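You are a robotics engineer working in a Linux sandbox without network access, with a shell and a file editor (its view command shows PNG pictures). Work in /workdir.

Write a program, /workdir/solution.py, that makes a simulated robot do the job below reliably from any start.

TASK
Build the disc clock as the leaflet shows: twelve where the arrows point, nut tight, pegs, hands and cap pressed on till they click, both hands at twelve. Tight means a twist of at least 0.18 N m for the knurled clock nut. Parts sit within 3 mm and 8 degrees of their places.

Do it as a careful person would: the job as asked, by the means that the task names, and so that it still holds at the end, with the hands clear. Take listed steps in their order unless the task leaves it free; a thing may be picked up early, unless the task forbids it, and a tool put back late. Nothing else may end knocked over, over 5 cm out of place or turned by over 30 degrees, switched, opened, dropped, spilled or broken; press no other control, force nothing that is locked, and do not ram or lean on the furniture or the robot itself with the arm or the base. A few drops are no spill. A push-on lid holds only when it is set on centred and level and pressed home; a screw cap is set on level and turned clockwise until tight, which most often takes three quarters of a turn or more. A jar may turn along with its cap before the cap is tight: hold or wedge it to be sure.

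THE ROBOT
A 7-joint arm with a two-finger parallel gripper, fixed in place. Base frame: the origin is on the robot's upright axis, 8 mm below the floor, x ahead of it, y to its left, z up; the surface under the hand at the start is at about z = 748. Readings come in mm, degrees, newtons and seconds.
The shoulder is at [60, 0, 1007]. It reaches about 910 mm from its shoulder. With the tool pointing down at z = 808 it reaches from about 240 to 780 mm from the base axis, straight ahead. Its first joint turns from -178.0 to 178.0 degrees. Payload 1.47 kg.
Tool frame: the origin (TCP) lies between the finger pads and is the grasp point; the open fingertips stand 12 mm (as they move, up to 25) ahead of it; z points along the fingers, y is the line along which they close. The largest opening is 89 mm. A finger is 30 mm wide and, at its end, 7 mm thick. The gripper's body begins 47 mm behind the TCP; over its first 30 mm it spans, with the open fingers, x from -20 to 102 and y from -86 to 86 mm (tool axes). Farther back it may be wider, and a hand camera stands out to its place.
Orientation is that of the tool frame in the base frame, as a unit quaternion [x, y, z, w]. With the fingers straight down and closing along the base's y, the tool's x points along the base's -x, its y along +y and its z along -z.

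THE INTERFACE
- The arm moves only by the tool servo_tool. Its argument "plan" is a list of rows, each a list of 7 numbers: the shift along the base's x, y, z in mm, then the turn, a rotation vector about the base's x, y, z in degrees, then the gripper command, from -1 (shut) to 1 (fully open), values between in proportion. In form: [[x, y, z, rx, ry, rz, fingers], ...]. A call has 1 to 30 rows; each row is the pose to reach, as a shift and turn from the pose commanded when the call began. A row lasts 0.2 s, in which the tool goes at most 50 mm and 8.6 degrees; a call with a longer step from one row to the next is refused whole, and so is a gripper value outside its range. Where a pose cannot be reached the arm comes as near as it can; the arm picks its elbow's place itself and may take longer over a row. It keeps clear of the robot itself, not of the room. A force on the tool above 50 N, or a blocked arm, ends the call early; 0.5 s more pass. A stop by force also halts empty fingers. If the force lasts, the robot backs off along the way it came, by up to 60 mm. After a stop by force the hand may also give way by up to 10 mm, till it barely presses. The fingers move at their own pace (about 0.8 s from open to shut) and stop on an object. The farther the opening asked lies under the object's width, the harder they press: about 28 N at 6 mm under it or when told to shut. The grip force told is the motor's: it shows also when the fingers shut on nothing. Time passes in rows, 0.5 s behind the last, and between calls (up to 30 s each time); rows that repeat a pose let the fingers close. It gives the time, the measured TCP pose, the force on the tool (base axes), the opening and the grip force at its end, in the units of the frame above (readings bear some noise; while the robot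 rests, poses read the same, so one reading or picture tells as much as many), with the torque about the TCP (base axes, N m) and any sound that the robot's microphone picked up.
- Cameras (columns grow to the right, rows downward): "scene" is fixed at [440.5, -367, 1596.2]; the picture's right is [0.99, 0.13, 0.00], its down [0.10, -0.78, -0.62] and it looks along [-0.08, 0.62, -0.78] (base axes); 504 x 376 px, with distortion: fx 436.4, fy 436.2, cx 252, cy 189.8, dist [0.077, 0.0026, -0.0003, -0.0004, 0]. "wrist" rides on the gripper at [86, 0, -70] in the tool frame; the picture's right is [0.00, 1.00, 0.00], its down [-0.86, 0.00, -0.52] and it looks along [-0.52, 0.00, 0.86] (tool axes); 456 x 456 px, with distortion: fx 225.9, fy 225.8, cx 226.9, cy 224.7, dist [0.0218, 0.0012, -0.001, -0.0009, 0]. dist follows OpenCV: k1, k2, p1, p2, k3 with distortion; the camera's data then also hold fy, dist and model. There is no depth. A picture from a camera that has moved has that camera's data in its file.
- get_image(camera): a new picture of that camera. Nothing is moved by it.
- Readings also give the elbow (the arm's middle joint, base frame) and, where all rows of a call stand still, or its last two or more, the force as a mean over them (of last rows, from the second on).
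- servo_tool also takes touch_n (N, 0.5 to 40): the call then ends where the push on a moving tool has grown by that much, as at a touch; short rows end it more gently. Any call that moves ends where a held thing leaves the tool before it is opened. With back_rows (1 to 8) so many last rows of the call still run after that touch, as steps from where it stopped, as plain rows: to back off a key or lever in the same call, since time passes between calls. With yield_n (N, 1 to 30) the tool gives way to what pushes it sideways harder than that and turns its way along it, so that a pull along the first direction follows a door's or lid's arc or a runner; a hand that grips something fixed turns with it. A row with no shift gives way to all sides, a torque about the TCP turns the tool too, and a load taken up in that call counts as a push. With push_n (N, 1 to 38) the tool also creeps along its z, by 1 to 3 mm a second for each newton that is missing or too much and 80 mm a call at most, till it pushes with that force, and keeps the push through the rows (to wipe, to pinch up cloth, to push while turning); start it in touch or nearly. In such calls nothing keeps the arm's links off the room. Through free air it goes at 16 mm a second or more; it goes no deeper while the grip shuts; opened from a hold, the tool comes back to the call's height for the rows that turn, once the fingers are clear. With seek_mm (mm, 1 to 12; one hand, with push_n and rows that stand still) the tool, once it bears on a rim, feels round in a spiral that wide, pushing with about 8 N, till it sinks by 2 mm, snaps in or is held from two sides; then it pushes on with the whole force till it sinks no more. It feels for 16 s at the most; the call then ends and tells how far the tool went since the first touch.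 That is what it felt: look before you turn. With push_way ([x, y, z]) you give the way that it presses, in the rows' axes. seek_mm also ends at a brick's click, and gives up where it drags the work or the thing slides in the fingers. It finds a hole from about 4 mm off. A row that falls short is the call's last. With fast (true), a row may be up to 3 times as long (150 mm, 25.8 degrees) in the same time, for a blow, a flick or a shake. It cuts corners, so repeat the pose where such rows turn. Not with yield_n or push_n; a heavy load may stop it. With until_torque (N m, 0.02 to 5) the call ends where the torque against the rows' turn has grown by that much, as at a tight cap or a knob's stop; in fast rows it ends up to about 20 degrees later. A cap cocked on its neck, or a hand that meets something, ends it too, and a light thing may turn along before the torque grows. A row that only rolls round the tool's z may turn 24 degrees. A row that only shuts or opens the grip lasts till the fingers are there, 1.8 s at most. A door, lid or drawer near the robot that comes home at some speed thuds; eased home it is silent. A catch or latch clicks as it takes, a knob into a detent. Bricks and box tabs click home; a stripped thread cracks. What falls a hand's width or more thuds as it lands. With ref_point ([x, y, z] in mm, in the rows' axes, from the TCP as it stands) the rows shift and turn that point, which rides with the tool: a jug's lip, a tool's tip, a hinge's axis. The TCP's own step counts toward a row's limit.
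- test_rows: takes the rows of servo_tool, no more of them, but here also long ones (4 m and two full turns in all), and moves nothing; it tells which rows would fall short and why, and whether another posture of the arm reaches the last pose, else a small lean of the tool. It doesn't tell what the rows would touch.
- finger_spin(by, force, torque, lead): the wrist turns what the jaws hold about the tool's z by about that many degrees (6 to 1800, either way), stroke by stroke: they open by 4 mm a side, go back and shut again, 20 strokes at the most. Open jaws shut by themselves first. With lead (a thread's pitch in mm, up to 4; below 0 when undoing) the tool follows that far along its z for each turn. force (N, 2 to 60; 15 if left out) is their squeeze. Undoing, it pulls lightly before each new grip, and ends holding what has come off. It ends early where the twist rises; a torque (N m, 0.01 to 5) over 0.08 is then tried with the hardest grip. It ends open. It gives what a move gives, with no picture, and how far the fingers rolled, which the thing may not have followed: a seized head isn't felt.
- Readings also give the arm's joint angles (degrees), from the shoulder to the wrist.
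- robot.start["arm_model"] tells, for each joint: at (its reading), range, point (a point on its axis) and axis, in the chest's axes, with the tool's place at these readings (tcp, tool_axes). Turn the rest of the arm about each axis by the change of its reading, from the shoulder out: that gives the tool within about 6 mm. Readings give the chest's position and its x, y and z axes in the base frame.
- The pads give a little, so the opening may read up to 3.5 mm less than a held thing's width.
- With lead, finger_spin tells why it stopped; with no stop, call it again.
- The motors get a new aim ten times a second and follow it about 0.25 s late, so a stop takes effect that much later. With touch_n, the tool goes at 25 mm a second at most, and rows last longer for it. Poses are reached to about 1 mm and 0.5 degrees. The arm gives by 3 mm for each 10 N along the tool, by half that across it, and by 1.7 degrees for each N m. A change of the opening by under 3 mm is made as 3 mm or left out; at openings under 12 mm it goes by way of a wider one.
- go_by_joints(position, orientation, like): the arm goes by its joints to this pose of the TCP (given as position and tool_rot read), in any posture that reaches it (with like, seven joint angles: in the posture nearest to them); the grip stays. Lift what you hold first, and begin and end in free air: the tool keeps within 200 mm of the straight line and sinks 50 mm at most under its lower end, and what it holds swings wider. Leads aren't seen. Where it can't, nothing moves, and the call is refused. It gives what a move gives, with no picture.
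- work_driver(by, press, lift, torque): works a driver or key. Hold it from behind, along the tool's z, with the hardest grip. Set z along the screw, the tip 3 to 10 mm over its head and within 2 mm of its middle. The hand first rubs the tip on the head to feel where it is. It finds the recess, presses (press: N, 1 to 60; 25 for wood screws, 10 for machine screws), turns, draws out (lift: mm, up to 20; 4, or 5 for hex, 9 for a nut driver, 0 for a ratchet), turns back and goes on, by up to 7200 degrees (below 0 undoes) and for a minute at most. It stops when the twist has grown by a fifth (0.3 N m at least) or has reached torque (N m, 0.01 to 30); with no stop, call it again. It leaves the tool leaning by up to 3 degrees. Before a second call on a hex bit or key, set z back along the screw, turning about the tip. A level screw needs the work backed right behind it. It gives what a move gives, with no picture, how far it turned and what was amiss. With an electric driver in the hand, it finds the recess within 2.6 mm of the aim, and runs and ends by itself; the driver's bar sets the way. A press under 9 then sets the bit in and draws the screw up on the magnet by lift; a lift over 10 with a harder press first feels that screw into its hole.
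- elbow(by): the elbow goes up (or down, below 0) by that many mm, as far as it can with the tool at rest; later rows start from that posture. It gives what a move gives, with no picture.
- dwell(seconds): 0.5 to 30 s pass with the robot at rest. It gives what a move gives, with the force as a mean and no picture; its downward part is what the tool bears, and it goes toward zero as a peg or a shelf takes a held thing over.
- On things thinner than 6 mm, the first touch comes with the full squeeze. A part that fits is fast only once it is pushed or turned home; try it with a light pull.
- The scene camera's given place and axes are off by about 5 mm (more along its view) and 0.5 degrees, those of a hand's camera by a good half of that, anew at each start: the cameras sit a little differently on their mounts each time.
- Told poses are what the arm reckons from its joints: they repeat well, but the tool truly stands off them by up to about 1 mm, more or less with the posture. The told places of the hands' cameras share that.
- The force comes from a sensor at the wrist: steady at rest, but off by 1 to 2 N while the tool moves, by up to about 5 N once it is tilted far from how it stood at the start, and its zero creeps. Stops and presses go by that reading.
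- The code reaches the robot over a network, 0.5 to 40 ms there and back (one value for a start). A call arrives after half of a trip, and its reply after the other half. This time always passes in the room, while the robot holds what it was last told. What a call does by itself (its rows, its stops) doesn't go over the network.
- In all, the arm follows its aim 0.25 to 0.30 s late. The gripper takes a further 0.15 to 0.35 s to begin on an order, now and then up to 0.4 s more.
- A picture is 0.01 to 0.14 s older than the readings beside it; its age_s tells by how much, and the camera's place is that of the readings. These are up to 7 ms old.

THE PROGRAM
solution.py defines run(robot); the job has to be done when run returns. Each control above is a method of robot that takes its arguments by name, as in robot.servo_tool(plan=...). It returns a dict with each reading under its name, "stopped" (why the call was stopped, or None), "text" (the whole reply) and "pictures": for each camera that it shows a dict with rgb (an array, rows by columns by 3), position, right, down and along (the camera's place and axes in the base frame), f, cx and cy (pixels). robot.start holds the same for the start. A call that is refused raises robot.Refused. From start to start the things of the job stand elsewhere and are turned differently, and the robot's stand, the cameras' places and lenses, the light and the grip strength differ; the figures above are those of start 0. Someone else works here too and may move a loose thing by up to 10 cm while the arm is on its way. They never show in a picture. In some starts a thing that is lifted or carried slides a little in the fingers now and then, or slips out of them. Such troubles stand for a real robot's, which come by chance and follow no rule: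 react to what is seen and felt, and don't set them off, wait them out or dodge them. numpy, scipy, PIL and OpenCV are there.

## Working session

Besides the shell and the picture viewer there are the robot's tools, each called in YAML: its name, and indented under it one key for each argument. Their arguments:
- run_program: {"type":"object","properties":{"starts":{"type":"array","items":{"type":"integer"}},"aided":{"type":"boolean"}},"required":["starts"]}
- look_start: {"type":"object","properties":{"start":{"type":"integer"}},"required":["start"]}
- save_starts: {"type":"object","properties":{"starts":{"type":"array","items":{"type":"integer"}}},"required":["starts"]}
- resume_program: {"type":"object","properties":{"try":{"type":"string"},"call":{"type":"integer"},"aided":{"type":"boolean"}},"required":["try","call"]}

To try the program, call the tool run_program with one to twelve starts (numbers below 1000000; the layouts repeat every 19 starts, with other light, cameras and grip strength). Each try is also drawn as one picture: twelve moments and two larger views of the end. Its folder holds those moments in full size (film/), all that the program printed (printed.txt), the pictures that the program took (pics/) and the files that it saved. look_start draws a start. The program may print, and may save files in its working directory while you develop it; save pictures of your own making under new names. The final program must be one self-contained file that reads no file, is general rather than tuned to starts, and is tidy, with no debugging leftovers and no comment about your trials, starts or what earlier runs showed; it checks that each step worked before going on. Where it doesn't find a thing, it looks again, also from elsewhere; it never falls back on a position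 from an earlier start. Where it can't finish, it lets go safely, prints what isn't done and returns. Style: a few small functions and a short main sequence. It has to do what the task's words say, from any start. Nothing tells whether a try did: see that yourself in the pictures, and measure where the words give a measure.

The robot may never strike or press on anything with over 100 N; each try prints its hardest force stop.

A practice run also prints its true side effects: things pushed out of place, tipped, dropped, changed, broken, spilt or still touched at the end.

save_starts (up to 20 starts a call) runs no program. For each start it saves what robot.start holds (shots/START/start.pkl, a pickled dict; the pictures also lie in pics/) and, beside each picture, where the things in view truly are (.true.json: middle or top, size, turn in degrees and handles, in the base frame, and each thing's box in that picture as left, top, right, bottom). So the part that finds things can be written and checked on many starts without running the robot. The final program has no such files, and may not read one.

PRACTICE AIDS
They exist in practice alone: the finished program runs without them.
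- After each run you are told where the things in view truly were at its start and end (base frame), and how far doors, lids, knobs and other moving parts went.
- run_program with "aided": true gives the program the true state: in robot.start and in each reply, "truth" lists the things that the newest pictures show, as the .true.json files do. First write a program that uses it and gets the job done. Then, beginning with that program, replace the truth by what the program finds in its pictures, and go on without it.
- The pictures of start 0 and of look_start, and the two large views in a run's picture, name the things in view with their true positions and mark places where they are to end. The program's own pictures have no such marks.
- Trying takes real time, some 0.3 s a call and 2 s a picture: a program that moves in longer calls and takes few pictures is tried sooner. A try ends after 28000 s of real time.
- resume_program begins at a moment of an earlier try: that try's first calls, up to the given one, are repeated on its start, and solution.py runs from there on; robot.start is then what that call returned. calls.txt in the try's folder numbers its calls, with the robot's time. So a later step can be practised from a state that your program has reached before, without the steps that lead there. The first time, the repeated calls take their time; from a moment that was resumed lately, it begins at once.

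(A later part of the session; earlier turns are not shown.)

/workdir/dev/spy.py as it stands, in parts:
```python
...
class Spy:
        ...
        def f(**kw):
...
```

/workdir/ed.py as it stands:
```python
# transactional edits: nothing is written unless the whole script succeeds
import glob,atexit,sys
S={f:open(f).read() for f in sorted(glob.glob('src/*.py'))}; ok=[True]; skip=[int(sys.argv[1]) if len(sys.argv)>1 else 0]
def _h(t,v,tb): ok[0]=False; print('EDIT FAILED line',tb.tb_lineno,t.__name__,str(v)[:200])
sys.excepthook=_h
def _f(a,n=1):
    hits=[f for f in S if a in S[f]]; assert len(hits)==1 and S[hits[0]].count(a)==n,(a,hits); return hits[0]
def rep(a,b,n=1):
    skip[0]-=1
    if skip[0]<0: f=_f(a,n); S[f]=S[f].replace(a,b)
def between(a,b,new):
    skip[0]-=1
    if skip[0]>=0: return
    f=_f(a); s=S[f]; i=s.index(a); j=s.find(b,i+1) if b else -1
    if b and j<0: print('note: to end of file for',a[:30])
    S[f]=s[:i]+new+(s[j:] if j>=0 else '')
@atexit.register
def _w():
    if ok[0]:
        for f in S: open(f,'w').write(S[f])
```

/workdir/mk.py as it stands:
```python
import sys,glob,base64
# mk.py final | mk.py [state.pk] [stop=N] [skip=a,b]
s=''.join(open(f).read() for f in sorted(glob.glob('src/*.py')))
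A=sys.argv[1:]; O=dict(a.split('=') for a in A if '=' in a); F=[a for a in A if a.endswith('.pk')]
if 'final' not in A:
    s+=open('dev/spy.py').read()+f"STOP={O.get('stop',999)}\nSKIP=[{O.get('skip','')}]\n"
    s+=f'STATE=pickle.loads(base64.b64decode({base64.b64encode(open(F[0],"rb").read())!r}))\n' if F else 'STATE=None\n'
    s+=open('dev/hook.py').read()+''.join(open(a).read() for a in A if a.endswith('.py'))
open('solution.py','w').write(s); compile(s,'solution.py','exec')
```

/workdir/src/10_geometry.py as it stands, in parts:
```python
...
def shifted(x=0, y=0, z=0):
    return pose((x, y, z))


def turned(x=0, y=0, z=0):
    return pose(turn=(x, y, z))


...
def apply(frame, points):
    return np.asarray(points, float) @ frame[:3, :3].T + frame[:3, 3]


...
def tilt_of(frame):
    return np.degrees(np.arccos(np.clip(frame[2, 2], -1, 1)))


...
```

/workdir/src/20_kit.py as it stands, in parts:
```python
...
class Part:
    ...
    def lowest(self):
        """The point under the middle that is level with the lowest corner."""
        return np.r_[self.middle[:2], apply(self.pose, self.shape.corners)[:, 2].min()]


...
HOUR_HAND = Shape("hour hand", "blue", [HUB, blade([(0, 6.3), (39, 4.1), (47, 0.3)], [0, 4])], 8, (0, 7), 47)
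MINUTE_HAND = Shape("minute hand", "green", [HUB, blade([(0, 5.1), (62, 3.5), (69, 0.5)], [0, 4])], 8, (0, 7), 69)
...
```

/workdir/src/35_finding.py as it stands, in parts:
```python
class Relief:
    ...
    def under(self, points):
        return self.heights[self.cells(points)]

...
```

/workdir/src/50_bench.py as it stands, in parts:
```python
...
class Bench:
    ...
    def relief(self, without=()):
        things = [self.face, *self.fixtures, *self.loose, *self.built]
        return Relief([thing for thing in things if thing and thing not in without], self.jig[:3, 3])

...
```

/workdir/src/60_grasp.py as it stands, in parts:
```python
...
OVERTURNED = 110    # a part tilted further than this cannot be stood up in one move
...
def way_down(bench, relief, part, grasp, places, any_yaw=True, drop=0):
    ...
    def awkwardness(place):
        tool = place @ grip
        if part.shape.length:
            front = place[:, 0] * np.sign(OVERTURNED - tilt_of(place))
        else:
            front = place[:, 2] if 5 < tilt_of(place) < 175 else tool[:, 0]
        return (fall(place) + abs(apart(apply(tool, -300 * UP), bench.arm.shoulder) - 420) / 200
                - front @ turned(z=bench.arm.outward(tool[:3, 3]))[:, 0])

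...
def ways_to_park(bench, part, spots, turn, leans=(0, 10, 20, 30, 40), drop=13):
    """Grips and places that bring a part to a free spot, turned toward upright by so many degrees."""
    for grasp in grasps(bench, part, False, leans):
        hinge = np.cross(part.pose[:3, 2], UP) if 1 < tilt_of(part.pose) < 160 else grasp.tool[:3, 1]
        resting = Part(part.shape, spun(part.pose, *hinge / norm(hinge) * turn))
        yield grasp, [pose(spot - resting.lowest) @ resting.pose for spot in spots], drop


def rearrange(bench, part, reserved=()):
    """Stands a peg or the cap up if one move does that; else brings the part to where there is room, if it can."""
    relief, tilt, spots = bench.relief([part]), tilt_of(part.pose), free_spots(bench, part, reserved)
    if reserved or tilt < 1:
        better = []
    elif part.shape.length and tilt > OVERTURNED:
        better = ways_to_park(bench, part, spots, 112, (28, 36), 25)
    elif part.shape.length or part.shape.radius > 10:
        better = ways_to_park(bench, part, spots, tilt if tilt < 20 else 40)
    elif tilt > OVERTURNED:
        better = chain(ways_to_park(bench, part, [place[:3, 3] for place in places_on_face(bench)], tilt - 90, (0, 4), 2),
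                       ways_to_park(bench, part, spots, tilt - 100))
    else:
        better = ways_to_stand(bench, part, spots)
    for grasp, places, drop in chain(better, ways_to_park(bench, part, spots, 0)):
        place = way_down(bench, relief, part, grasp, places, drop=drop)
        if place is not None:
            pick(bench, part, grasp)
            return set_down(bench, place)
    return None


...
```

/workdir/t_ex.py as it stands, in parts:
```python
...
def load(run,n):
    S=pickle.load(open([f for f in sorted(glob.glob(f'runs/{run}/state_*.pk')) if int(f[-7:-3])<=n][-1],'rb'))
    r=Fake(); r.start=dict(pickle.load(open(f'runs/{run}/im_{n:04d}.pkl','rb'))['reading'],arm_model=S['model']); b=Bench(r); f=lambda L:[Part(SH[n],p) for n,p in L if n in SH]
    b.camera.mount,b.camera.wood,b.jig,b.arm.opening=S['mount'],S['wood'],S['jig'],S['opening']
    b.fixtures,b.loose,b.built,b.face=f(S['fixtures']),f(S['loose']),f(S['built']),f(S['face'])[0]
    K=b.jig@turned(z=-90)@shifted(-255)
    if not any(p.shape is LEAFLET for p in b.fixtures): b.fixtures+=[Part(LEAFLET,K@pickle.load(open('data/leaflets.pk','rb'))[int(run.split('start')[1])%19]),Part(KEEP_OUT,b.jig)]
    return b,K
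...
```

```bash
cd /workdir && cat > /tmp/e1.py <<'E'
from ed import *
rep("better = ways_to_park(bench, part, spots, 112, (28, 36), 25)","better = ways_to_park(bench, part, spots, 110, (32, 36), 42)")
rep("front = place[:, 0] * np.sign(OVERTURNED - tilt_of(place))","front = place[:, int(tilt_of(place) > OVERTURNED)]")
E
PYTHONPATH=. python /tmp/e1.py
cat > t_flip.py <<'E'
exec(open('t_ex.py').read())
def pick(b,p,g): pass
def set_down(b,pl): return pl
rng=np.random.default_rng(0)
for run in sys.argv[1:]:
    fs=sorted(glob.glob(f'runs/{run}/state_*.pk'))
    n0=[int(f[-7:-3]) for f in fs if len(pickle.load(open(f,'rb'))['built'])==14][0]
    n=[k for k in sorted(int(f[-8:-4]) for f in glob.glob(f'runs/{run}/im_*.pkl')) if k>=n0][0]
    out=[]
    for k in range(8):
        b,K=load(run,n); sh=(HOUR_HAND,MINUTE_HAND)[k%2]
        b.loose=[q for q in b.loose if q.shape is not sh]; rel=b.relief()
        while True:
            p=Part(sh,K@shifted(rng.uniform(330,680),rng.uniform(-170,170),0)@turned(z=rng.uniform(0,360))@turned(y=3.5)@turned(x=180))
            p.pose=shifted(z=rel.table-p.lowest[2])@p.pose
            if rel.under(apply(p.pose,sh.points)).max()<rel.table+1: break
        b.loose.append(p)
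        for j in range(6):
            pl=rearrange(b,p)
            if pl is None: out.append('X'); break
            if tilt_of(pl)<110: out.append(f'{j+1}(d{Part(sh,pl).lowest[2]-rel.table:.0f},t{tilt_of(pl):.0f})'); break
            p.pose=pl; p.pose=shifted(z=rel.table-p.lowest[2])@p.pose
        else: out.append('>6')
    print(run,*out)
E
ls runs | grep -E '^0(39|40)'; time python t_flip.py $(ls runs | grep -E '^039' | head -3) 2>&1 | tail
```

```text
039_start57
039_start63
039_start64
039_start65
039_start67
039_start71
039_start72
039_start74
040_start82
040_start84
040_start90
040_start91
039_start57 2(d4,t67) 1(d0,t67) 1(d4,t66) 1(d0,t66) 1(d31,t74) 1(d39,t73) 2(d4,t67) X
Traceback (most recent call last):
  File "/workdir/t_flip.py", line 7, in <module>
    n0=[int(f[-7:-3]) for f in fs if len(pickle.load(open(f,'rb'))['built'])==14][0]
       ~~~~~~~~~~~~~~~~~~~~~~~~~~~~~~~~~~~~~~~~~~~~~~~~~~~~~~~~~~~~~~~~~~~~~~~~~~^^^
IndexError: list index out of range
real	0m6.815s
user	0m6.597s
sys	0m0.184s
```

```bash
cd /workdir && for r in 039_start64 039_start65 039_start67 039_start71 039_start72 039_start74 040_start90 040_start91; do python t_flip.py $r 2>&1 | tail -1 & done; wait
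```

```text
IndexError: list index out of range
IndexError: list index out of range
040_start91 2(d39,t73) 1(d0,t67) 1(d4,t66) 1(d0,t66) 1(d39,t74) 1(d39,t73) 2(d5,t67) X
039_start72 X 1(d0,t67) 1(d4,t66) 1(d0,t66) 1(d39,t74) 1(d39,t73) 2(d4,t67) X
039_start71 X 1(d0,t67) 1(d4,t66) 1(d0,t66) 1(d39,t74) 1(d39,t73) 2(d4,t67) 2(d0,t67)
040_start90 2(d16,t67) 1(d0,t67) 1(d4,t66) 1(d0,t66) 1(d39,t74) 1(d39,t74) 2(d39,t73) 2(d40,t73)
039_start67 2(d4,t67) 1(d0,t67) 1(d4,t66) 2(d0,t66) 1(d39,t74) 1(d39,t74) 2(d4,t67) X
039_start64 2(d4,t67) 1(d0,t67) 1(d4,t66) 2(d0,t66) 2(d4,t66) 1(d39,t73) 2(d4,t67) X
```

```bash
cd /workdir && python mk.py && cat dev/spy.py dev/hook.py | head -90; cat T; df -h . | tail -1; nproc
```

```text
import sys, pickle, time, base64, traceback
np.set_printoptions(suppress=True,linewidth=200,precision=1)
LOG=open('log.txt','w')
def log(*a): print(*a,file=LOG,flush=True)
class Spy:
    SKIP=('time','position','tool_rot','wrist_','width','gripper_force','joint','elbow','chest','truth','mean force')
    def __init__(s,robot): s.r=robot; s.start=robot.start; s.Refused=robot.Refused; s.n=0; s.K=np.eye(4); s.last=robot.start; s.truth=None
    def __getattr__(s,name):
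        def f(**kw):
            s.n+=1
            a={k:(len(v) if k=='plan' else np.round(v,1).tolist() if k in('push_way','like') else v) for k,v in kw.items() if k not in('position','orientation')}
            try: r=getattr(s.r,name)(**kw)
            except s.Refused as e: log(f'#{s.n}',name,a,'REFUSED',e); raise
            s.truth=r.get('truth')
            if name=='get_image':
                r['reading']={k:v for k,v in s.last.items() if k not in('pictures','truth')}; pickle.dump(r,open(f'im_{s.n:04d}.pkl','wb')); log(f'#{s.n} image')
            elif 'position' in r:
                s.last=r
                log(f'#{s.n}',name[:5],a or '',f"t{r['time']:.0f}",apply(s.K,r['position']),'F',s.K[:3,:3]@r['wrist_force'],'w',r['width'],'q',np.round(r['joint angles']).astype(int)[[2,4,6]],s.near(r),' | '.join(l for l in r['text'].split('\n') if not l.startswith(s.SKIP)))
            else: log(f'#{s.n}',name,r['text'])
            return r
        return f
    def near(s,r):
        if not r.get('truth'): return ''
        T=pose(r['position'],Rotation.from_quat(r['tool_rot']).as_rotvec(degrees=True)); tip=apply(T,[0,0,22])
        t=min(r['truth'],key=lambda t:norm(t['centre']-tip)-(15 if 'hand' in t['name'] else 0))
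        if norm(t['centre']-tip)>70: return ''
        return f"<{t['name'][6:11]} {apply(s.K,t['centre'])} in{apply(inv(T),t['centre'])} tilt {t['tilt']}/{180-tilt_of(T):.0f}>"
import functools
_B=[None]; R=None
def _K(): return inv(_B[0].jig@turned(z=-90)@shifted(-255))
def pd(p): return f'{p.shape.name} {apply(_K(),p.middle)} t{tilt_of(p.pose):.0f} y{bearing((_K()@p.pose)[:,0 if tilt_of(p.pose)<5 or p.shape.length else 2]):.0f} m{p.match:.2f}'
def tru(p):
    if not R.truth: return ''
    c=apply(p.pose,(p.shape.corners.min(0)+p.shape.corners.max(0))/2); T=[t for t in R.truth if p.shape.name in t['name']]
    if not T: return '<->'
    t=min(T,key=lambda t:norm(t['centre']-c)); return f"<true{_K()[:3,:3]@(t['centre']-c)} t{t['tilt']}>"
def hook(owner,name,after=None,before=None):
    d=globals() if owner is None else None; f=d[name] if d else getattr(owner,name)
    @functools.wraps(f)
    def g(*a,**k):
        if before: before(*a,**k)
        r=f(*a,**k)
        if after: after(r,*a,**k)
        return r
    if d: d[name]=g
    else: setattr(owner,name,g)
SH={s.name:s for s in list(globals().values()) if isinstance(s,Shape)}
def _save(action,b,*a,**k):
    f=lambda L:[(p.shape.name,p.pose) for p in L if p]
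    log(f'=== {action.__name__} {[(s.shape.name,s.hour) for s in a if isinstance(s,Step)]} call {R.n} cpu {time.process_time():.0f} real {time.time()-T0:.0f}')
    pickle.dump(dict(n=R.n,k=_N[0],mount=b.camera.mount,wood=b.camera.wood,jig=b.jig,fixtures=f(b.fixtures),loose=f(b.loose),built=f(b.built),face=f([b.face]),opening=b.arm.opening,model=R.start['arm_model']),open(f'state_{R.n:04d}.pk','wb'))
_N=[0]; _persist=persist
def persist(action,b,*a,**k):
    _N[0]+=1
    if STATE and _N[0]<STATE['k']: return
    if _N[0]>STOP or _N[0] in SKIP: return
    _save(action,b,*a); return _persist(action,b,*a,**k)
def _init(r,b,robot):
    _B[0]=b
    if STATE:
        S=STATE; f=lambda L:[Part(SH[n],p) for n,p in L]
        b.camera.mount,b.camera.wood,b.jig,b.arm.opening=S['mount'],S['wood'],S['jig'],S['opening']
        b.fixtures,b.loose,b.built,b.face=f(S['fixtures']),f(S['loose']),f(S['built']),f(S['face'])[0]; R.K=_K()
hook(Bench,'__init__',_init)
hook(Trouble,'__init__',lambda r,e,m:log('!!! TROUBLE',m,'call',R.n))
hook(None,'find_fixtures',lambda *a:setattr(R,'K',_K()))
hook(Bench,'scan',lambda r,b,*a,**k:log('scan',len(b.loose),'; '.join(pd(p) for p in b.loose if len(b.loose)+len(b.built)!=17)))
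hook(Bench,'examine',lambda r,b,p:log('examined',pd(r),tru(r),'im',R.n))
hook(None,'pick',lambda r,b,p,g:log(f'picked sc{g.score:.2f} o{g.opening-g.width} lean{180-tilt_of(g.tool):.0f} w{b.arm.reading["width"]} at',apply(b.held.pose,p.shape.middle),tru(Part(p.shape,b.arm.pose@b.held.pose))))
hook(None,'let_go',lambda r,b:log('let go',pd(r),tru(r)))
hook(None,'measure_face',lambda r,b:log('face',pd(b.face),tru(b.face)))
def _push(r,arm,*f):
    b=_B[0]; p=Part(b.held.shape,r@b.held.pose)
    log(' slide',f[1:],'CLICK'*arm.clicked,apply(_K(),p.pose[:3,3]),tru(Part(b.held.shape,arm.pose@b.held.pose)))
hook(Arm,'slide_down',_push); hook(Arm,'touch_down',_push)
_P=[0,0]
hook(Arm,'press_down',lambda r,arm,f:log(' press',4+3*(R.n-_P[0]-2),'CLICK'*arm.clicked,_K()[:3,:3]@(arm.pose[:3,3]-_P[1]),R.near(R.last)),lambda arm,f:_P.__setitem__(slice(0,2),[R.n,arm.pose[:3,3]]))
def _fit(r,shape,where,*a,**k):
    who=sys._getframe(2).f_code.co_name
    if who not in('refined','best_fit','<listcomp>','find_fixtures'):
        d=step_between(where,r[0]); log(f' fit {who} {shape.name} {_K()[:3,:3]@d[:3]} {d[3:] if norm(d[3:])>.5 else ""} m{r[1]:.2f}')
hook(None,'fit',_fit)
_run=run
def run(robot):
    global R,T0
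    T0=time.time(); R=Spy(robot)
    if STATE: R.start=dict(R.start,arm_model=STATE['model']); R.n=STATE['n']
    try: _run(R)
    except Exception: log(traceback.format_exc()); raise
#!/bin/bash
# T run : troubles per step
for d in $(ls -d runs/$1*); do echo -n "## ${d#runs/}: "; grep -E '^===|TROUBLE|^END|Error' $d/log.txt | sed "s/=== mount \[('\(...\)[^,]*, \([0-9]*\))\] call \([0-9]*\).*/\1\2@\3/; s/=== \([a-z_]*\).*/\1/; s/!!! TROUBLE the /!/; s/ call \([0-9]*\)$/#\1/" | grep -v 'found no way' | tr '\n' ' '; echo; done
/dev/vda        252G   13G   70G  15% /
2
```

run_program:
  starts: [100,101,102,103,104,105,106,107]

```text
start 100: the program ran to its end; ended at 1705 s after 969 calls; force stops 0; side effects: none; picture: runs/041_start100/film.png
truly, at the start (base frame, mm): clock face middle [239.0, 538.0, 773.0], turned -40.0 degrees; brown centre disc middle [649.0, 349.0, 758.0], turned -38.0 degrees; small brown peg middle [307.0, 260.0, 748.0], turned -168.0 degrees; small brown peg middle [525.0, 139.0, 756.0], turned -40.0 degrees; small brown peg middle [531.0, 87.0, 748.0], turned 160.0 degrees; small brown peg middle [602.0, 75.0, 756.0], turned -40.0 degrees; small brown peg middle [386.0, 245.0, 748.0], turned 37.0 degrees; small brown peg middle [556.0, 177.0, 756.0], turned -40.0 degrees; small brown peg middle [595.0, 145.0, 756.0], turned -40.0 degrees; small brown peg middle [633.0, 113.0, 756.0], turned -40.0 degrees; large red peg middle [576.0, 270.0, 750.0], turned 161.0 degrees; large red peg middle [588.0, 216.0, 756.0], turned -40.0 degrees; large red peg middle [627.0, 184.0, 756.0], turned -40.0 degrees; large red peg middle [665.0, 152.0, 756.0], turned -40.0 degrees; knurled clock nut middle [609.0, 303.0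, 759.0], turned -43.0 degrees; short blue hour hand middle [697.0, 264.0, 758.0], turned -43.0 degrees
truly, at the end (base frame, mm): clock face middle [435.0, 375.0, 779.0], turned -40.0 degrees; brown centre disc middle [435.0, 375.0, 789.0], turned -8.0 degrees; small brown peg middle [516.0, 360.0, 789.0], turned -83.0 degrees; small brown peg middle [407.0, 453.0, 790.0], turned -6.0 degrees; small brown peg middle [449.0, 457.0, 790.0], turned 157.0 degrees; small brown peg middle [353.0, 390.0, 789.0], turned -6.0 degrees; small brown peg middle [513.0, 403.0, 789.0], turned -54.0 degrees; small brown peg middle [463.0, 297.0, 789.0], turned -18.0 degrees; small brown peg middle [420.0, 294.0, 789.0], turned -14.0 degrees; small brown peg middle [356.0, 347.0, 789.0], turned -2.0 degrees; large red peg middle [488.0, 439.0, 789.0], turned 162.0 degrees; large red peg middle [498.0, 322.0, 789.0], turned -17.0 degrees; large red peg middle [381.0, 312.0, 789.0], turned -12.0 degrees; large red peg middle [371.0, 429.0, 789.0], turned -3.0 degrees; knurled clock nut middle [435.0, 375.0, 796.0], turned -57.0 degrees; short blue hour hand middle [448.0, 390.0, 806.0], turned -41.0 degrees

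start 101: the program ran to its end; ended at 1902 s after 1110 calls; force stops 0; side effects: none; picture: runs/041_start101/film.png
truly, at the start (base frame, mm): clock face middle [121.0, 515.0, 777.0], turned -39.0 degrees; brown centre disc middle [533.0, 334.0, 762.0], turned -39.0 degrees; small brown peg middle [327.0, 183.0, 752.0], turned -85.0 degrees; small brown peg middle [393.0, 88.0, 752.0], turned -94.0 degrees; small brown peg middle [430.0, 56.0, 752.0], turned -159.0 degrees; small brown peg middle [506.0, 26.0, 752.0], turned -42.0 degrees; small brown peg middle [251.0, 232.0, 752.0], turned 101.0 degrees; small brown peg middle [444.0, 159.0, 760.0], turned -39.0 degrees; small brown peg middle [483.0, 128.0, 760.0], turned -39.0 degrees; small brown peg middle [573.0, 96.0, 752.0], turned -173.0 degrees; large red peg middle [422.0, 294.0, 754.0], turned 110.0 degrees; large red peg middle [475.0, 198.0, 760.0], turned -39.0 degrees; large red peg middle [528.0, 209.0, 754.0], turned -32.0 degrees; large red peg middle [633.0, 120.0, 754.0], turned -3.0 degrees; knurled clock nut middle [494.0, 285.0, 763.0], turned -39.0 degrees; short blue hour hand middle [587.0, 238.0, 757.0], turned -42.0 degrees
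truly, at the end (base frame, mm): clock face middle [319.0, 355.0, 783.0], turned -40.0 degrees; brown centre disc middle [319.0, 355.0, 793.0], turned -18.0 degrees; small brown peg middle [397.0, 384.0, 793.0], turned -24.0 degrees; small brown peg middle [333.0, 437.0, 793.0], turned -50.0 degrees; small brown peg middle [348.0, 277.0, 793.0], turned -148.0 degrees; small brown peg middle [305.0, 273.0, 793.0], turned -62.0 degrees; small brown peg middle [401.0, 341.0, 793.0], turned -61.0 degrees; small brown peg middle [241.0, 326.0, 793.0], turned 7.0 degrees; small brown peg middle [237.0, 369.0, 793.0], turned 7.0 degrees; small brown peg middle [290.0, 433.0, 793.0], turned -55.0 degrees; large red peg middle [266.0, 291.0, 793.0], turned 121.0 degrees; large red peg middle [372.0, 419.0, 793.0], turned -12.0 degrees; large red peg middle [383.0, 302.0, 793.0], turned -39.0 degrees; large red peg middle [255.0, 408.0, 793.0], turned 53.0 degrees; knurled clock nut middle [320.0, 355.0, 800.0], turned -43.0 degrees; short blue hour hand middle [333.0, 370.0, 810.0], turned -40.0 degrees

start 102: the program ran to its end; ended at 593 s after 397 calls; force stops 2, the hardest at 62 N; side effects: none; picture: runs/041_start102/film.png
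truly, at the start (base frame, mm): clock face middle [217.0, 533.0, 775.0], turned -43.0 degrees; brown centre disc middle [609.0, 327.0, 759.0], turned -41.0 degrees; small brown peg middle [367.0, 221.0, 749.0], turned -11.0 degrees; small brown peg middle [457.0, 86.0, 749.0], turned -59.0 degrees; small brown peg middle [515.0, 83.0, 757.0], turned -43.0 degrees; small brown peg middle [656.0, 22.0, 749.0], turned -97.0 degrees; small brown peg middle [476.0, 188.0, 757.0], turned -43.0 degrees; small brown peg middle [513.0, 154.0, 757.0], turned -43.0 degrees; small brown peg middle [550.0, 120.0, 757.0], turned -43.0 degrees; small brown peg middle [718.0, 122.0, 749.0], turned -84.0 degrees; large red peg middle [539.0, 244.0, 751.0], turned -90.0 degrees; large red peg middle [547.0, 190.0, 757.0], turned -43.0 degrees; large red peg middle [624.0, 175.0, 751.0], turned -140.0 degrees; large red peg middle [665.0, 149.0, 755.0], turned -150.0 degrees; knurled clock nut middle [572.0, 275.0, 760.0], turned -43.0 degrees; short blue hour hand middle [655.0, 232.0, 760.0], turned -43.0 degrees
truly, at the end (base frame, mm): clock face middle [381.0, 490.0, 773.0], turned -28.0 degrees; brown centre disc middle [316.0, 516.0, 775.0], turned 120.0 degrees; small brown peg middle [349.0, 171.0, 749.0], turned -19.0 degrees; small brown peg middle [457.0, 86.0, 749.0], turned -59.0 degrees; small brown peg middle [515.0, 83.0, 757.0], turned -43.0 degrees; small brown peg middle [656.0, 22.0, 749.0], turned -97.0 degrees; small brown peg middle [476.0, 188.0, 757.0], turned -43.0 degrees; small brown peg middle [513.0, 154.0, 757.0], turned -43.0 degrees; small brown peg middle [550.0, 120.0, 757.0], turned -43.0 degrees; small brown peg middle [718.0, 122.0, 749.0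], turned -84.0 degrees; large red peg middle [539.0, 244.0, 751.0], turned -90.0 degrees; large red peg middle [547.0, 190.0, 757.0], turned -43.0 degrees; large red peg middle [624.0, 175.0, 751.0], turned -140.0 degrees; large red peg middle [665.0, 149.0, 755.0], turned -150.0 degrees; knurled clock nut middle [314.0, 559.0, 766.0], turned 13.0 degrees; short blue hour hand middle [655.0, 232.0, 760.0], turned -43.0 degrees
Stopped, as the nut is not where it was. Not mounted: nut, red peg, red peg, red peg, red peg, brown peg, brown peg, brown peg, brown peg, brown peg, brown peg, brown peg, brown peg, hour hand, minute hand, cap.

start 103: the program ran to its end; ended at 2090 s after 1493 calls; force stops 0; side effects: clock peg9 is still touched; picture: runs/041_start103/film.png
truly, at the start (base frame, mm): clock face middle [202.0, 519.0, 765.0], turned -44.0 degrees; brown centre disc middle [597.0, 303.0, 750.0], turned -44.0 degrees; small brown peg middle [378.0, 155.0, 740.0], turned -110.0 degrees; small brown peg middle [458.0, 101.0, 747.0], turned -44.0 degrees; small brown peg middle [431.0, 41.0, 740.0], turned -145.0 degrees; small brown peg middle [603.0, -14.0, 740.0], turned -66.0 degrees; small brown peg middle [328.0, 190.0, 740.0], turned 137.0 degrees; small brown peg middle [493.0, 137.0, 747.0], turned -44.0 degrees; small brown peg middle [529.0, 102.0, 747.0], turned -44.0 degrees; small brown peg middle [605.0, 56.0, 740.0], turned 93.0 degrees; large red peg middle [426.0, 248.0, 742.0], turned 180.0 degrees; large red peg middle [528.0, 173.0, 747.0], turned -44.0 degrees; large red peg middle [592.0, 160.0, 742.0], turned -16.0 degrees; large red peg middle [672.0, 93.0, 742.0], turned -178.0 degrees; knurled clock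 nut middle [553.0, 258.0, 751.0], turned -44.0 degrees; short blue hour hand middle [645.0, 207.0, 745.0], turned -46.0 degrees
truly, at the end (base frame, mm): clock face middle [385.0, 343.0, 771.0], turned -45.0 degrees; brown centre disc middle [386.0, 343.0, 781.0], turned -28.0 degrees; small brown peg middle [378.0, 155.0, 740.0], turned -110.0 degrees; small brown peg middle [458.0, 101.0, 747.0], turned -44.0 degrees; small brown peg middle [431.0, 41.0, 740.0], turned -145.0 degrees; small brown peg middle [603.0, -14.0, 740.0], turned -66.0 degrees; small brown peg middle [328.0, 190.0, 740.0], turned 137.0 degrees; small brown peg middle [493.0, 137.0, 747.0], turned -44.0 degrees; small brown peg middle [529.0, 102.0, 747.0], turned -44.0 degrees; small brown peg middle [605.0, 56.0, 740.0], turned 93.0 degrees; large red peg middle [327.0, 284.0, 781.0], turned -100.0 degrees; large red peg middle [444.0, 402.0, 781.0], turned -7.0 degrees; large red peg middle [445.0, 284.0, 781.0], turned -21.0 degrees; large red peg middle [146.0, 40.0, 750.0], turned 17.0 degrees; knurled clock nut middle [386.0, 343.0, 788.0], turned -32.0 degrees; short blue hour hand middle [645.0, 207.0, 745.0], turned -46.0 degrees
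Stopped, as no red peg is to be seen. Not mounted: red peg, brown peg, brown peg, brown peg, brown peg, brown peg, brown peg, brown peg, brown peg, hour hand, minute hand, cap.

start 104: the program ran to its end; ended at 1982 s after 1162 calls; force stops 0; side effects: none; picture: runs/041_start104/film.png
truly, at the start (base frame, mm): clock face middle [248.0, 496.0, 774.0], turned -46.0 degrees; brown centre disc middle [632.0, 261.0, 759.0], turned -46.0 degrees; small brown peg middle [342.0, 216.0, 749.0], turned -140.0 degrees; small brown peg middle [421.0, 34.0, 749.0], turned -89.0 degrees; small brown peg middle [519.0, 29.0, 757.0], turned -46.0 degrees; small brown peg middle [514.0, -26.0, 749.0], turned -178.0 degrees; small brown peg middle [482.0, 206.0, 749.0], turned 13.0 degrees; small brown peg middle [521.0, 100.0, 757.0], turned -46.0 degrees; small brown peg middle [555.0, 64.0, 757.0], turned -46.0 degrees; small brown peg middle [692.0, 66.0, 749.0], turned 87.0 degrees; large red peg middle [553.0, 294.0, 751.0], turned -123.0 degrees; large red peg middle [557.0, 135.0, 757.0], turned -46.0 degrees; large red peg middle [592.0, 98.0, 757.0], turned -46.0 degrees; large red peg middle [626.0, 62.0, 757.0], turned -46.0 degrees; knurled clock nut middle [592.0, 215.0, 760.0], turned -17.0 degrees; short blue hour hand middle [668.0, 169.0, 759.0], turned -46.0 degrees
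truly, at the end (base frame, mm): clock face middle [424.0, 311.0, 780.0], turned -48.0 degrees; brown centre disc middle [425.0, 311.0, 790.0], turned -39.0 degrees; small brown peg middle [407.0, 392.0, 790.0], turned -43.0 degrees; small brown peg middle [503.0, 286.0, 790.0], turned -76.0 degrees; small brown peg middle [345.0, 337.0, 790.0], turned 4.0 degrees; small brown peg middle [441.0, 230.0, 790.0], turned -63.0 degrees; small brown peg middle [505.0, 329.0, 790.0], turned 19.0 degrees; small brown peg middle [399.0, 232.0, 790.0], turned -25.0 degrees; small brown peg middle [343.0, 294.0, 790.0], turned 3.0 degrees; small brown peg middle [449.0, 390.0, 790.0], turned -83.0 degrees; large red peg middle [486.0, 367.0, 790.0], turned -81.0 degrees; large red peg middle [480.0, 250.0, 790.0], turned -24.0 degrees; large red peg middle [362.0, 256.0, 790.0], turned -15.0 degrees; large red peg middle [368.0, 373.0, 790.0], turned 4.0 degrees; knurled clock nut middle [424.0, 311.0, 797.0], turned 8.0 degrees; short blue hour hand middle [439.0, 325.0, 807.0], turned -48.0 degrees

start 105: the program ran to its end; ended at 1785 s after 1009 calls; force stops 0; side effects: none; picture: runs/041_start105/film.png
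truly, at the start (base frame, mm): clock face middle [438.0, 202.0, 771.0], turned -85.0 degrees; brown centre disc middle [588.0, -228.0, 756.0], turned -90.0 degrees; small brown peg middle [330.0, -89.0, 746.0], turned 150.0 degrees; small brown peg middle [294.0, -143.0, 746.0], turned -152.0 degrees; small brown peg middle [290.0, -281.0, 746.0], turned 10.0 degrees; small brown peg middle [330.0, -458.0, 746.0], turned -44.0 degrees; small brown peg middle [398.0, -228.0, 753.0], turned -85.0 degrees; small brown peg middle [402.0, -278.0, 753.0], turned -85.0 degrees; small brown peg middle [406.0, -328.0, 753.0], turned -85.0 degrees; small brown peg middle [569.0, -430.0, 746.0], turned -23.0 degrees; large red peg middle [447.0, -224.0, 753.0], turned -85.0 degrees; large red peg middle [490.0, -264.0, 748.0], turned -40.0 degrees; large red peg middle [456.0, -323.0, 753.0], turned -85.0 degrees; large red peg middle [494.0, -366.0, 748.0], turned -109.0 degrees; knurled clock nut middle [527.0, -227.0, 757.0], turned -85.0 degrees; short blue hour hand middle [584.0, -328.0, 748.0], turned -87.0 degrees
truly, at the end (base frame, mm): clock face middle [457.0, -52.0, 777.0], turned -86.0 degrees; brown centre disc middle [458.0, -52.0, 787.0], turned -71.0 degrees; small brown peg middle [532.0, -88.0, 787.0], turned -107.0 degrees; small brown peg middle [504.0, -121.0, 787.0], turned 44.0 degrees; small brown peg middle [526.0, -5.0, 787.0], turned 64.0 degrees; small brown peg middle [494.0, 23.0, 787.0], turned 101.0 degrees; small brown peg middle [388.0, -98.0, 787.0], turned -74.0 degrees; small brown peg middle [383.0, -15.0, 787.0], turned -41.0 degrees; small brown peg middle [411.0, 17.0, 787.0], turned -37.0 degrees; small brown peg middle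 [421.0, -126.0, 787.0], turned 89.0 degrees; large red peg middle [540.0, -46.0, 787.0], turned -60.0 degrees; large red peg middle [463.0, -134.0, 787.0], turned -63.0 degrees; large red peg middle [375.0, -57.0, 787.0], turned -49.0 degrees; large red peg middle [452.0, 31.0, 787.0], turned -108.0 degrees; knurled clock nut middle [458.0, -52.0, 794.0], turned -71.0 degrees; short blue hour hand middle [478.0, -52.0, 803.0], turned -90.0 degrees

start 106: the program ran to its end; ended at 2029 s after 1171 calls; force stops 0; side effects: none; picture: runs/041_start106/film.png
truly, at the start (base frame, mm): clock face middle [422.0, 160.0, 766.0], turned -88.0 degrees; brown centre disc middle [559.0, -274.0, 750.0], turned -85.0 degrees; small brown peg middle [279.0, -276.0, 740.0], turned 178.0 degrees; small brown peg middle [281.0, -329.0, 740.0], turned -139.0 degrees; small brown peg middle [281.0, -377.0, 740.0], turned 174.0 degrees; small brown peg middle [317.0, -419.0, 748.0], turned -88.0 degrees; small brown peg middle [456.0, -206.0, 740.0], turned 47.0 degrees; small brown peg middle [363.0, -317.0, 748.0], turned -88.0 degrees; small brown peg middle [365.0, -367.0, 748.0], turned -88.0 degrees; small brown peg middle [367.0, -417.0, 748.0], turned -88.0 degrees; large red peg middle [314.0, -125.0, 743.0], turned -34.0 degrees; large red peg middle [328.0, -217.0, 743.0], turned 71.0 degrees; large red peg middle [415.0, -366.0, 748.0], turned -88.0 degrees; large red peg middle [417.0, -416.0, 748.0], turned -88.0 degrees; knurled clock nut middle [495.0, -283.0, 750.0], turned -89.0 degrees; short blue hour hand middle [543.0, -375.0, 743.0], turned -85.0 degrees
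truly, at the end (base frame, mm): clock face middle [431.0, -96.0, 771.0], turned -89.0 degrees; brown centre disc middle [432.0, -96.0, 782.0], turned -75.0 degrees; small brown peg middle [474.0, -167.0, 782.0], turned 45.0 degrees; small brown peg middle [504.0, -136.0, 782.0], turned -85.0 degrees; small brown peg middle [503.0, -53.0, 782.0], turned 63.0 degrees; small brown peg middle [389.0, -24.0, 782.0], turned -30.0 degrees; small brown peg middle [391.0, -168.0, 782.0], turned 24.0 degrees; small brown peg middle [472.0, -23.0, 782.0], turned -41.0 degrees; small brown peg middle [360.0, -138.0, 782.0], turned -70.0 degrees; small brown peg middle [359.0, -55.0, 782.0], turned -45.0 degrees; large red peg middle [514.0, -95.0, 782.0], turned -14.0 degrees; large red peg middle [432.0, -179.0, 782.0], turned 124.0 degrees; large red peg middle [348.0, -97.0, 783.0], turned -64.0 degrees; large red peg middle [430.0, -13.0, 782.0], turned -45.0 degrees; knurled clock nut middle [432.0, -95.0, 789.0], turned 63.0 degrees; short blue hour hand middle [452.0, -95.0, 798.0], turned -89.0 degrees

start 107: the program ran to its end; ended at 1817 s after 1060 calls; force stops 0; side effects: none; picture: runs/041_start107/film.png
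truly, at the start (base frame, mm): clock face middle [431.0, 203.0, 778.0], turned -97.0 degrees; brown centre disc middle [501.0, -239.0, 763.0], turned -92.0 degrees; small brown peg middle [237.0, -81.0, 753.0], turned 121.0 degrees; small brown peg middle [252.0, -254.0, 760.0], turned -97.0 degrees; small brown peg middle [246.0, -304.0, 760.0], turned -97.0 degrees; small brown peg middle [207.0, -405.0, 753.0], turned 113.0 degrees; small brown peg middle [255.0, -131.0, 753.0], turned -71.0 degrees; small brown peg middle [301.0, -260.0, 760.0], turned -97.0 degrees; small brown peg middle [296.0, -310.0, 760.0], turned -97.0 degrees; small brown peg middle [357.0, -487.0, 753.0], turned 63.0 degrees; large red peg middle [435.0, -166.0, 755.0], turned -165.0 degrees; large red peg middle [351.0, -266.0, 760.0], turned -97.0 degrees; large red peg middle [345.0, -315.0, 760.0], turned -97.0 degrees; large red peg middle [446.0, -468.0, 755.0], turned 27.0 degrees; knurled clock nut middle [436.0, -237.0, 764.0], turned -97.0 degrees; short blue hour hand middle [448.0, -328.0, 763.0], turned -97.0 degrees
truly, at the end (base frame, mm): clock face middle [401.0, -49.0, 784.0], turned -97.0 degrees; brown centre disc middle [401.0, -50.0, 794.0], turned -67.0 degrees; small brown peg middle [433.0, -125.0, 794.0], turned 14.0 degrees; small brown peg middle [324.0, -81.0, 794.0], turned -51.0 degrees; small brown peg middle [368.0, 27.0, 795.0], turned -37.0 degrees; small brown peg middle [477.0, -16.0, 794.0], turned 102.0 degrees; small brown peg middle [467.0, -99.0, 794.0], turned 66.0 degrees; small brown peg middle [451.0, 17.0, 794.0], turned -53.0 degrees; small brown peg middle [334.0, 1.0, 794.0], turned -38.0 degrees; small brown peg middle [351.0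, -115.0, 794.0], turned 74.0 degrees; large red peg middle [318.0, -39.0, 794.0], turned -167.0 degrees; large red peg middle [483.0, -59.0, 794.0], turned -66.0 degrees; large red peg middle [391.0, -131.0, 794.0], turned -77.0 degrees; large red peg middle [411.0, 33.0, 795.0], turned 82.0 degrees; knurled clock nut middle [401.0, -50.0, 801.0], turned -82.0 degrees; short blue hour hand middle [421.0, -53.0, 810.0], turned -98.0 degrees
```

```bash
cd /workdir; ./T 041; cat L P; grep -n -E 'TROUBLE|stop|===' runs/041_start102/log.txt | cut -c1-260 | head -40
```

```text
## 041_start100: survey mount_face cen0@73 nut0@116 red12@178 red3@214 red6@264 red9@307 bro1@361 bro2@452 bro11@519 bro4@579 bro10@619 bro5@669 bro7@709 bro8@762 hou0@811 min0@863 cap0@913 END call 969 cpu 56 real 2140 
## 041_start101: survey mount_face cen0@95 nut0@136 red12@198 red3@237 red6@277 red9@320 bro1@364 bro2@423 bro11@485 bro4@578 bro10@659 bro5@722 bro7@800 bro8@842 hou0@886 !hour hand did not stay in line with its seat#945 min0@1006 cap0@1056 END call 1110 cpu 65 real 2242 
## 041_start102: survey mount_face cen0@72 nut0@120 !nut does not go on#167 !!! TROUBLE stopped in row 5: the force on the tool passed its limit at 62 N (the readings are from after the stop); the commanded pose is now the measured one#173 !nut is not where it was#190 !nut is not where it was#285 !nut is not where it was#313 !nut is not where it was#341 !nut is not where it was#368 !nut is not where it was#395 END call 397 cpu 95 real 633 
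## 041_start103: survey mount_face cen0@100 nut0@142 red12@204 red3@242 red6@283 !red peg slipped out#297 !red peg is not where it was#342 red9@451 !!! TROUBLE no red peg is to be seen#530 !!! TROUBLE no red peg is to be seen#621 !!! TROUBLE no red peg is to be seen#766 !!! TROUBLE no red peg is to be seen#911 !!! TROUBLE no red peg is to be seen#1056 !!! TROUBLE no red peg is to be seen#1201 !!! TROUBLE no red peg is to be seen#1346 !!! TROUBLE no red peg is to be seen#1491 END call 1493 cpu 387 real 2284 
## 041_start104: survey mount_face !fingers missed the brown peg#53 !brown peg is not where it was#61 cen0@184 nut0@230 !nut does not go on#277 red12@351 red3@389 red6@426 red9@466 bro1@511 bro2@574 bro11@637 bro4@700 bro10@781 bro5@846 bro7@891 bro8@936 hou0@985 min0@1033 cap0@1084 !cap did not click#1132 END call 1162 cpu 94 real 2434 
## 041_start105: survey mount_face cen0@70 nut0@117 red12@179 red3@219 red6@256 red9@299 bro1@351 bro2@414 bro11@480 bro4@545 bro10@608 bro5@683 bro7@723 bro8@764 hou0@807 min0@882 cap0@941 !cap is not where it was#954 END call 1009 cpu 58 real 2166 
## 041_start106: survey mount_face cen0@116 nut0@161 red12@276 red3@313 red6@353 red9@401 bro1@446 !brown peg slipped out#460 bro2@558 bro11@647 bro4@732 bro10@803 bro5@845 bro7@887 bro8@932 hou0@987 min0@1063 cap0@1113 END call 1171 cpu 84 real 2335 
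## 041_start107: survey mount_face cen0@93 nut0@139 red12@206 red3@246 red6@288 red9@330 bro1@375 !!! TROUBLE a pose is out of reach#392 bro2@471 bro11@590 bro4@654 bro10@737 bro5@778 bro7@817 bro8@857 hou0@898 min0@928 cap0@983 !cap did not click#1031 END call 1060 cpu 63 real 2142 
#!/bin/bash
for d in $(ls -d runs/$1*); do echo "##### $d"; grep -v '^#' $d/log.txt | cut -c1-${2:-220}; tail -4 $d/printed.txt; done
#!/bin/bash
# compact per-call details
./D $1 $2 $3 300 | sed 's/ t[0-9]* \[/ [/; s/ q \[[^]]*\]//; s/{like[^}]*}//; s/<[a-z ]*\[/<[/; s/ in\[[^]]*\]//; s/, yield_n: 1/y/; s/push_n: /p/; s/touch_n: /t/; s/\[ /[/g; s/\. / /g;s/ \]/]/g; s/tilt /t/' | cut -c1-150
1:=== survey [] call 0 cpu 0 real 0
45:=== mount_face [] call 41 cpu 12 real 68
83:=== mount [('centre disc', 0)] call 72 cpu 13 real 115
114:#98 servo {'plan': 28, 'touch_n': 3} t158 [254.9   1.6  81.4] F [-0.7 -1.1  0.7] w 49.5 q [ 2 -1 -4]  stopped in row 22: the force on the tool changed by as much as was asked; the commanded pose now lies on the row's line, as far along as the tool got
120:#103 servo {'plan': 7, 'touch_n': 3} t165 [255.2   1.9  73.5] F [-0.4 -1.2 -0.2] w 49.5 q [ 2 -1 -5]  stopped in row 6: the force on the tool changed by as much as was asked; the commanded pose now lies on the row's line, as far along as the tool got
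144:=== mount [('nut', 0)] call 120 cpu 15 real 183
173:#144 servo {'plan': 24, 'touch_n': 3} t220 [254.5   0.5  98.5] F [ 2.   1.2 -1. ] w 3.2 q [ 2 -1  4]  stopped in row 12: the force on the tool changed by as much as was asked; the commanded pose now lies on the row's line, as far along as the tool got
179:#149 servo {'plan': 16, 'touch_n': 3} t228 [254.9   1.2  98.3] F [-0.2 -0.3 -0.1] w 3.2 q [ 3 -1  3]  stopped in row 5: the force on the tool changed by as much as was asked; the commanded pose now lies on the row's line, as far along as the tool got
185:#154 servo {'plan': 17, 'touch_n': 3} t236 [254.3  -0.3  98.8] F [ 1.9  1.1 -0.6] w 3.2 q [ 3 -2  4]  stopped in row 5: the force on the tool changed by as much as was asked; the commanded pose now lies on the row's line, as far along as the tool got
191:#159 servo {'plan': 16, 'touch_n': 3} t244 [254.3   1.1  98.7] F [ 2.4 -1.8 -0.2] w 3.2 q [ 3 -1  4]  stopped in row 5: the force on the tool changed by as much as was asked; the commanded pose now lies on the row's line, as far along as the tool got
197:#164 servo {'plan': 17, 'touch_n': 3} t252 [255.1  -0.   98.3] F [-0.3 -0.3  0.1] w 3.2 q [ 3 -1  4]  stopped in row 6: the force on the tool changed by as much as was asked; the commanded pose now lies on the row's line, as far along as the tool got
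202:!!! TROUBLE the nut does not go on call 167
208:#173 servo {'plan': 5} t263 [130.7 104.7  79. ] F [ 4.6 -0.1  0.8] w 4.5 q [ 1 -4 -1]  stops so far: 1, the hardest at 62 N | stopped in row 5: the force on the tool passed its limit at 62 N (the readings are from after the stop); the commanded pose is now
209:!!! TROUBLE stopped in row 5: the force on the tool passed its limit at 62 N (the readings are from after the stop); the commanded pose is now the measured one call 173
210:#174 go_by {'like': [60.5, 37.0, 0.0, 97.5, -3.2, 43.8, 0.9]} t264 [131.5 106.6  75.7] F [19.   2.7 43.8] w 4.0 q [-3 -4  1]  stops so far: 1, the hardest at 62 N
211:#175 servo {'plan': 30, 'touch_n': 3} t265 [131.7 107.   75.9] F [ 0.2 -1.7  2.9] w 3.5 q [-3 -4  2]  stops so far: 2, the hardest at 62 N | stopped in row 4: the force on the tool passed its limit at 51 N (the readings are from after the stop); the comman
212:#176 servo {'plan': 3} t267 [132.6 107.4  76.9] F [-0.7  0.   0.5] w 12.0 q [-3 -5  2]  stops so far: 2, the hardest at 62 N
214:#177 servo {'plan': 5} t269 [131.1 107.  155.5] F [-0.4 -0.8  0.1] w 12.0 q [-2 -4  1]  stops so far: 2, the hardest at 62 N
215:#178 servo {'plan': 3} t271 [130.9 107.1 155.4] F [-0.2 -0.6  0.3] w 88.5 q [-2 -4  1]  stops so far: 2, the hardest at 62 N
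216:#179 go_by {'like': [44.0, 11.0, 0.0, 120.0, 0.0, 49.0, 97.6]} t274 [274.5  -3.6 129.7] F [ 0.1 -0.1 -0. ] w 88.5 q [ 0  0 98]  stops so far: 2, the hardest at 62 N
218:#181 go_by {'like': [46.4, 15.2, 0.0, 114.2, 0.0, 50.6, -0.0]} t276 [254.2  22.2 130.3] F [-0.3 -0.1  0.1] w 88.5 q [ 2 -1  1]  stops so far: 2, the hardest at 62 N
220:#183 go_by {'like': [48.8, 11.0, 0.0, 120.0, 0.0, 49.0, -97.6]} t279 [233.3  -3.3 130. ] F [-0.2 -0.3 -0.1] w 88.5 q [  5  -1 -97]  stops so far: 2, the hardest at 62 N
224:#185 go_by {'like': [59.8, 26.4, 0.0, 105.5, -0.7, 36.2, -77.4]} t281 [115.1  98.3 107.8] F [-1.2 -0.2 -0.2] w 88.5 q [  2  -2 -76]  stops so far: 2, the hardest at 62 N
226:#187 go_by {'like': [57.1, 22.8, 0.0, 116.4, 0.9, 16.8, 18.5]} t284 [141.  108.4 112. ] F [-0.7 -1.3 -0.1] w 88.5 q [ 1  1 19]  stops so far: 2, the hardest at 62 N
228:#189 go_by {'like': [55.9, 24.3, 0.0, 109.2, 0.7, 34.4, 117.6]} t287 [155.1  91.9 104.8] F [-0.7 -0.3  0. ] w 88.5 q [  0   1 118]  stops so far: 2, the hardest at 62 N
230:!!! TROUBLE the nut is not where it was call 190
231:#191 go_by {'like': [25.4, 20.6, -0.0, 108.6, 0.4, 44.9, 58.9]} t290 [457.6  32.8 126.9] F [-0.5 -0.2 -0.2] w 88.5 q [-2  1 58]  stops so far: 2, the hardest at 62 N
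232:#192 go_by {'like': [-5.3, 16.8, 0.0, 107.9, 0.0, 55.3, -0.0]} t292 [ 674.4 -167.   151.7] F [0.  0.1 0. ] w 88.5 q [0 0 0]  stops so far: 2, the hardest at 62 N
234:#194 go_by {'like': [3.7, 33.8, 0.0, 82.2, 0.0, 64.0, -0.0]} t293 [677.1 -39.2 152. ] F [-0.4 -0.2 -0.1] w 88.5 q [0 0 0]  stops so far: 2, the hardest at 62 N
236:#196 go_by {'like': [10.5, 39.8, 0.0, 77.4, 0.0, 50.8, -0.0]} t294 [661.5  62.9 143.4] F [-0.1 -0.6 -0.1] w 88.5 q [0 0 0]  stops so far: 2, the hardest at 62 N
238:#198 go_by {'like': [8.1, 13.1, 0.0, 113.4, -0.1, 41.7, 0.1]} t296 [602.2 -56.  171.2] F [-0.4 -0.4 -0.5] w 88.5 q [-1  0  0]  stops so far: 2, the hardest at 62 N
239:#199 go_by {'like': [5.9, -13.8, 0.0, 149.9, 0.0, 31.9, -0.0]} t297 [ 512.2 -193.7  143.4] F [-0.7 -1.  -0.3] w 88.5 q [-2  0  0]  stops so far: 2, the hardest at 62 N
241:#201 go_by {'like': [14.6, 15.8, 0.0, 107.2, 0.0, 56.9, -0.0]} t299 [535.6 -42.3 163.7] F [-0.3 -0.4  0.5] w 88.5 q [ 3 -1  1]  stops so far: 2, the hardest at 62 N
243:#203 go_by {'like': [20.5, 39.2, 0.0, 72.4, 0.0, 68.4, -0.0]} t301 [537.8  86.9 157.5] F [-0.4 -0.1  0.1] w 88.5 q [ 1 -1  0]  stops so far: 2, the hardest at 62 N
245:#205 go_by {'like': [21.3, 3.7, 0.5, 118.3, -0.4, 52.0, 0.2]} t302 [464.4 -39.4 201.4] F [-0.6 -0.3  0.6] w 88.5 q [ 2 -1  1]  stops so far: 2, the hardest at 62 N
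246:#206 go_by {'like': [22.7, -31.9, 0.0, 164.1, 0.0, 35.8, -0.0]} t304 [ 381.7 -203.1  143.4] F [-0.5 -0.5 -0.4] w 88.5 q [0 0 0]  stops so far: 2, the hardest at 62 N
248:#208 go_by {'like': [28.8, 4.8, 0.0, 121.9, 0.0, 53.4, -0.0]} t306 [396.9 -44.4 163.3] F [-0.5 -0.2  0.2] w 88.5 q [4 0 0]  stops so far: 2, the hardest at 62 N
250:#210 go_by {'like': [32.5, 28.1, 0.0, 90.2, 0.0, 61.7, -0.0]} t307 [398.1  84.4 158. ] F [-1.  -0.3 -0.1] w 88.5 q [ 1 -1  0]  stops so far: 2, the hardest at 62 N
252:#212 go_by {'like': [45.2, -24.1, 0.0, 153.0, 0.0, 51.1, -0.0]} t309 [ 259.3 -176.7  152.1] F [-0.2 -0.3 -0.2] w 88.5 q [ 2  1 -1]  stops so far: 2, the hardest at 62 N
254:#214 go_by {'like': [45.6, -2.5, 0.0, 123.5, 0.0, 59.0, -0.0]} t311 [259.2 -46.4 203.3] F [-0.4  0.   0.2] w 88.5 q [3 0 0]  stops so far: 2, the hardest at 62 N
```

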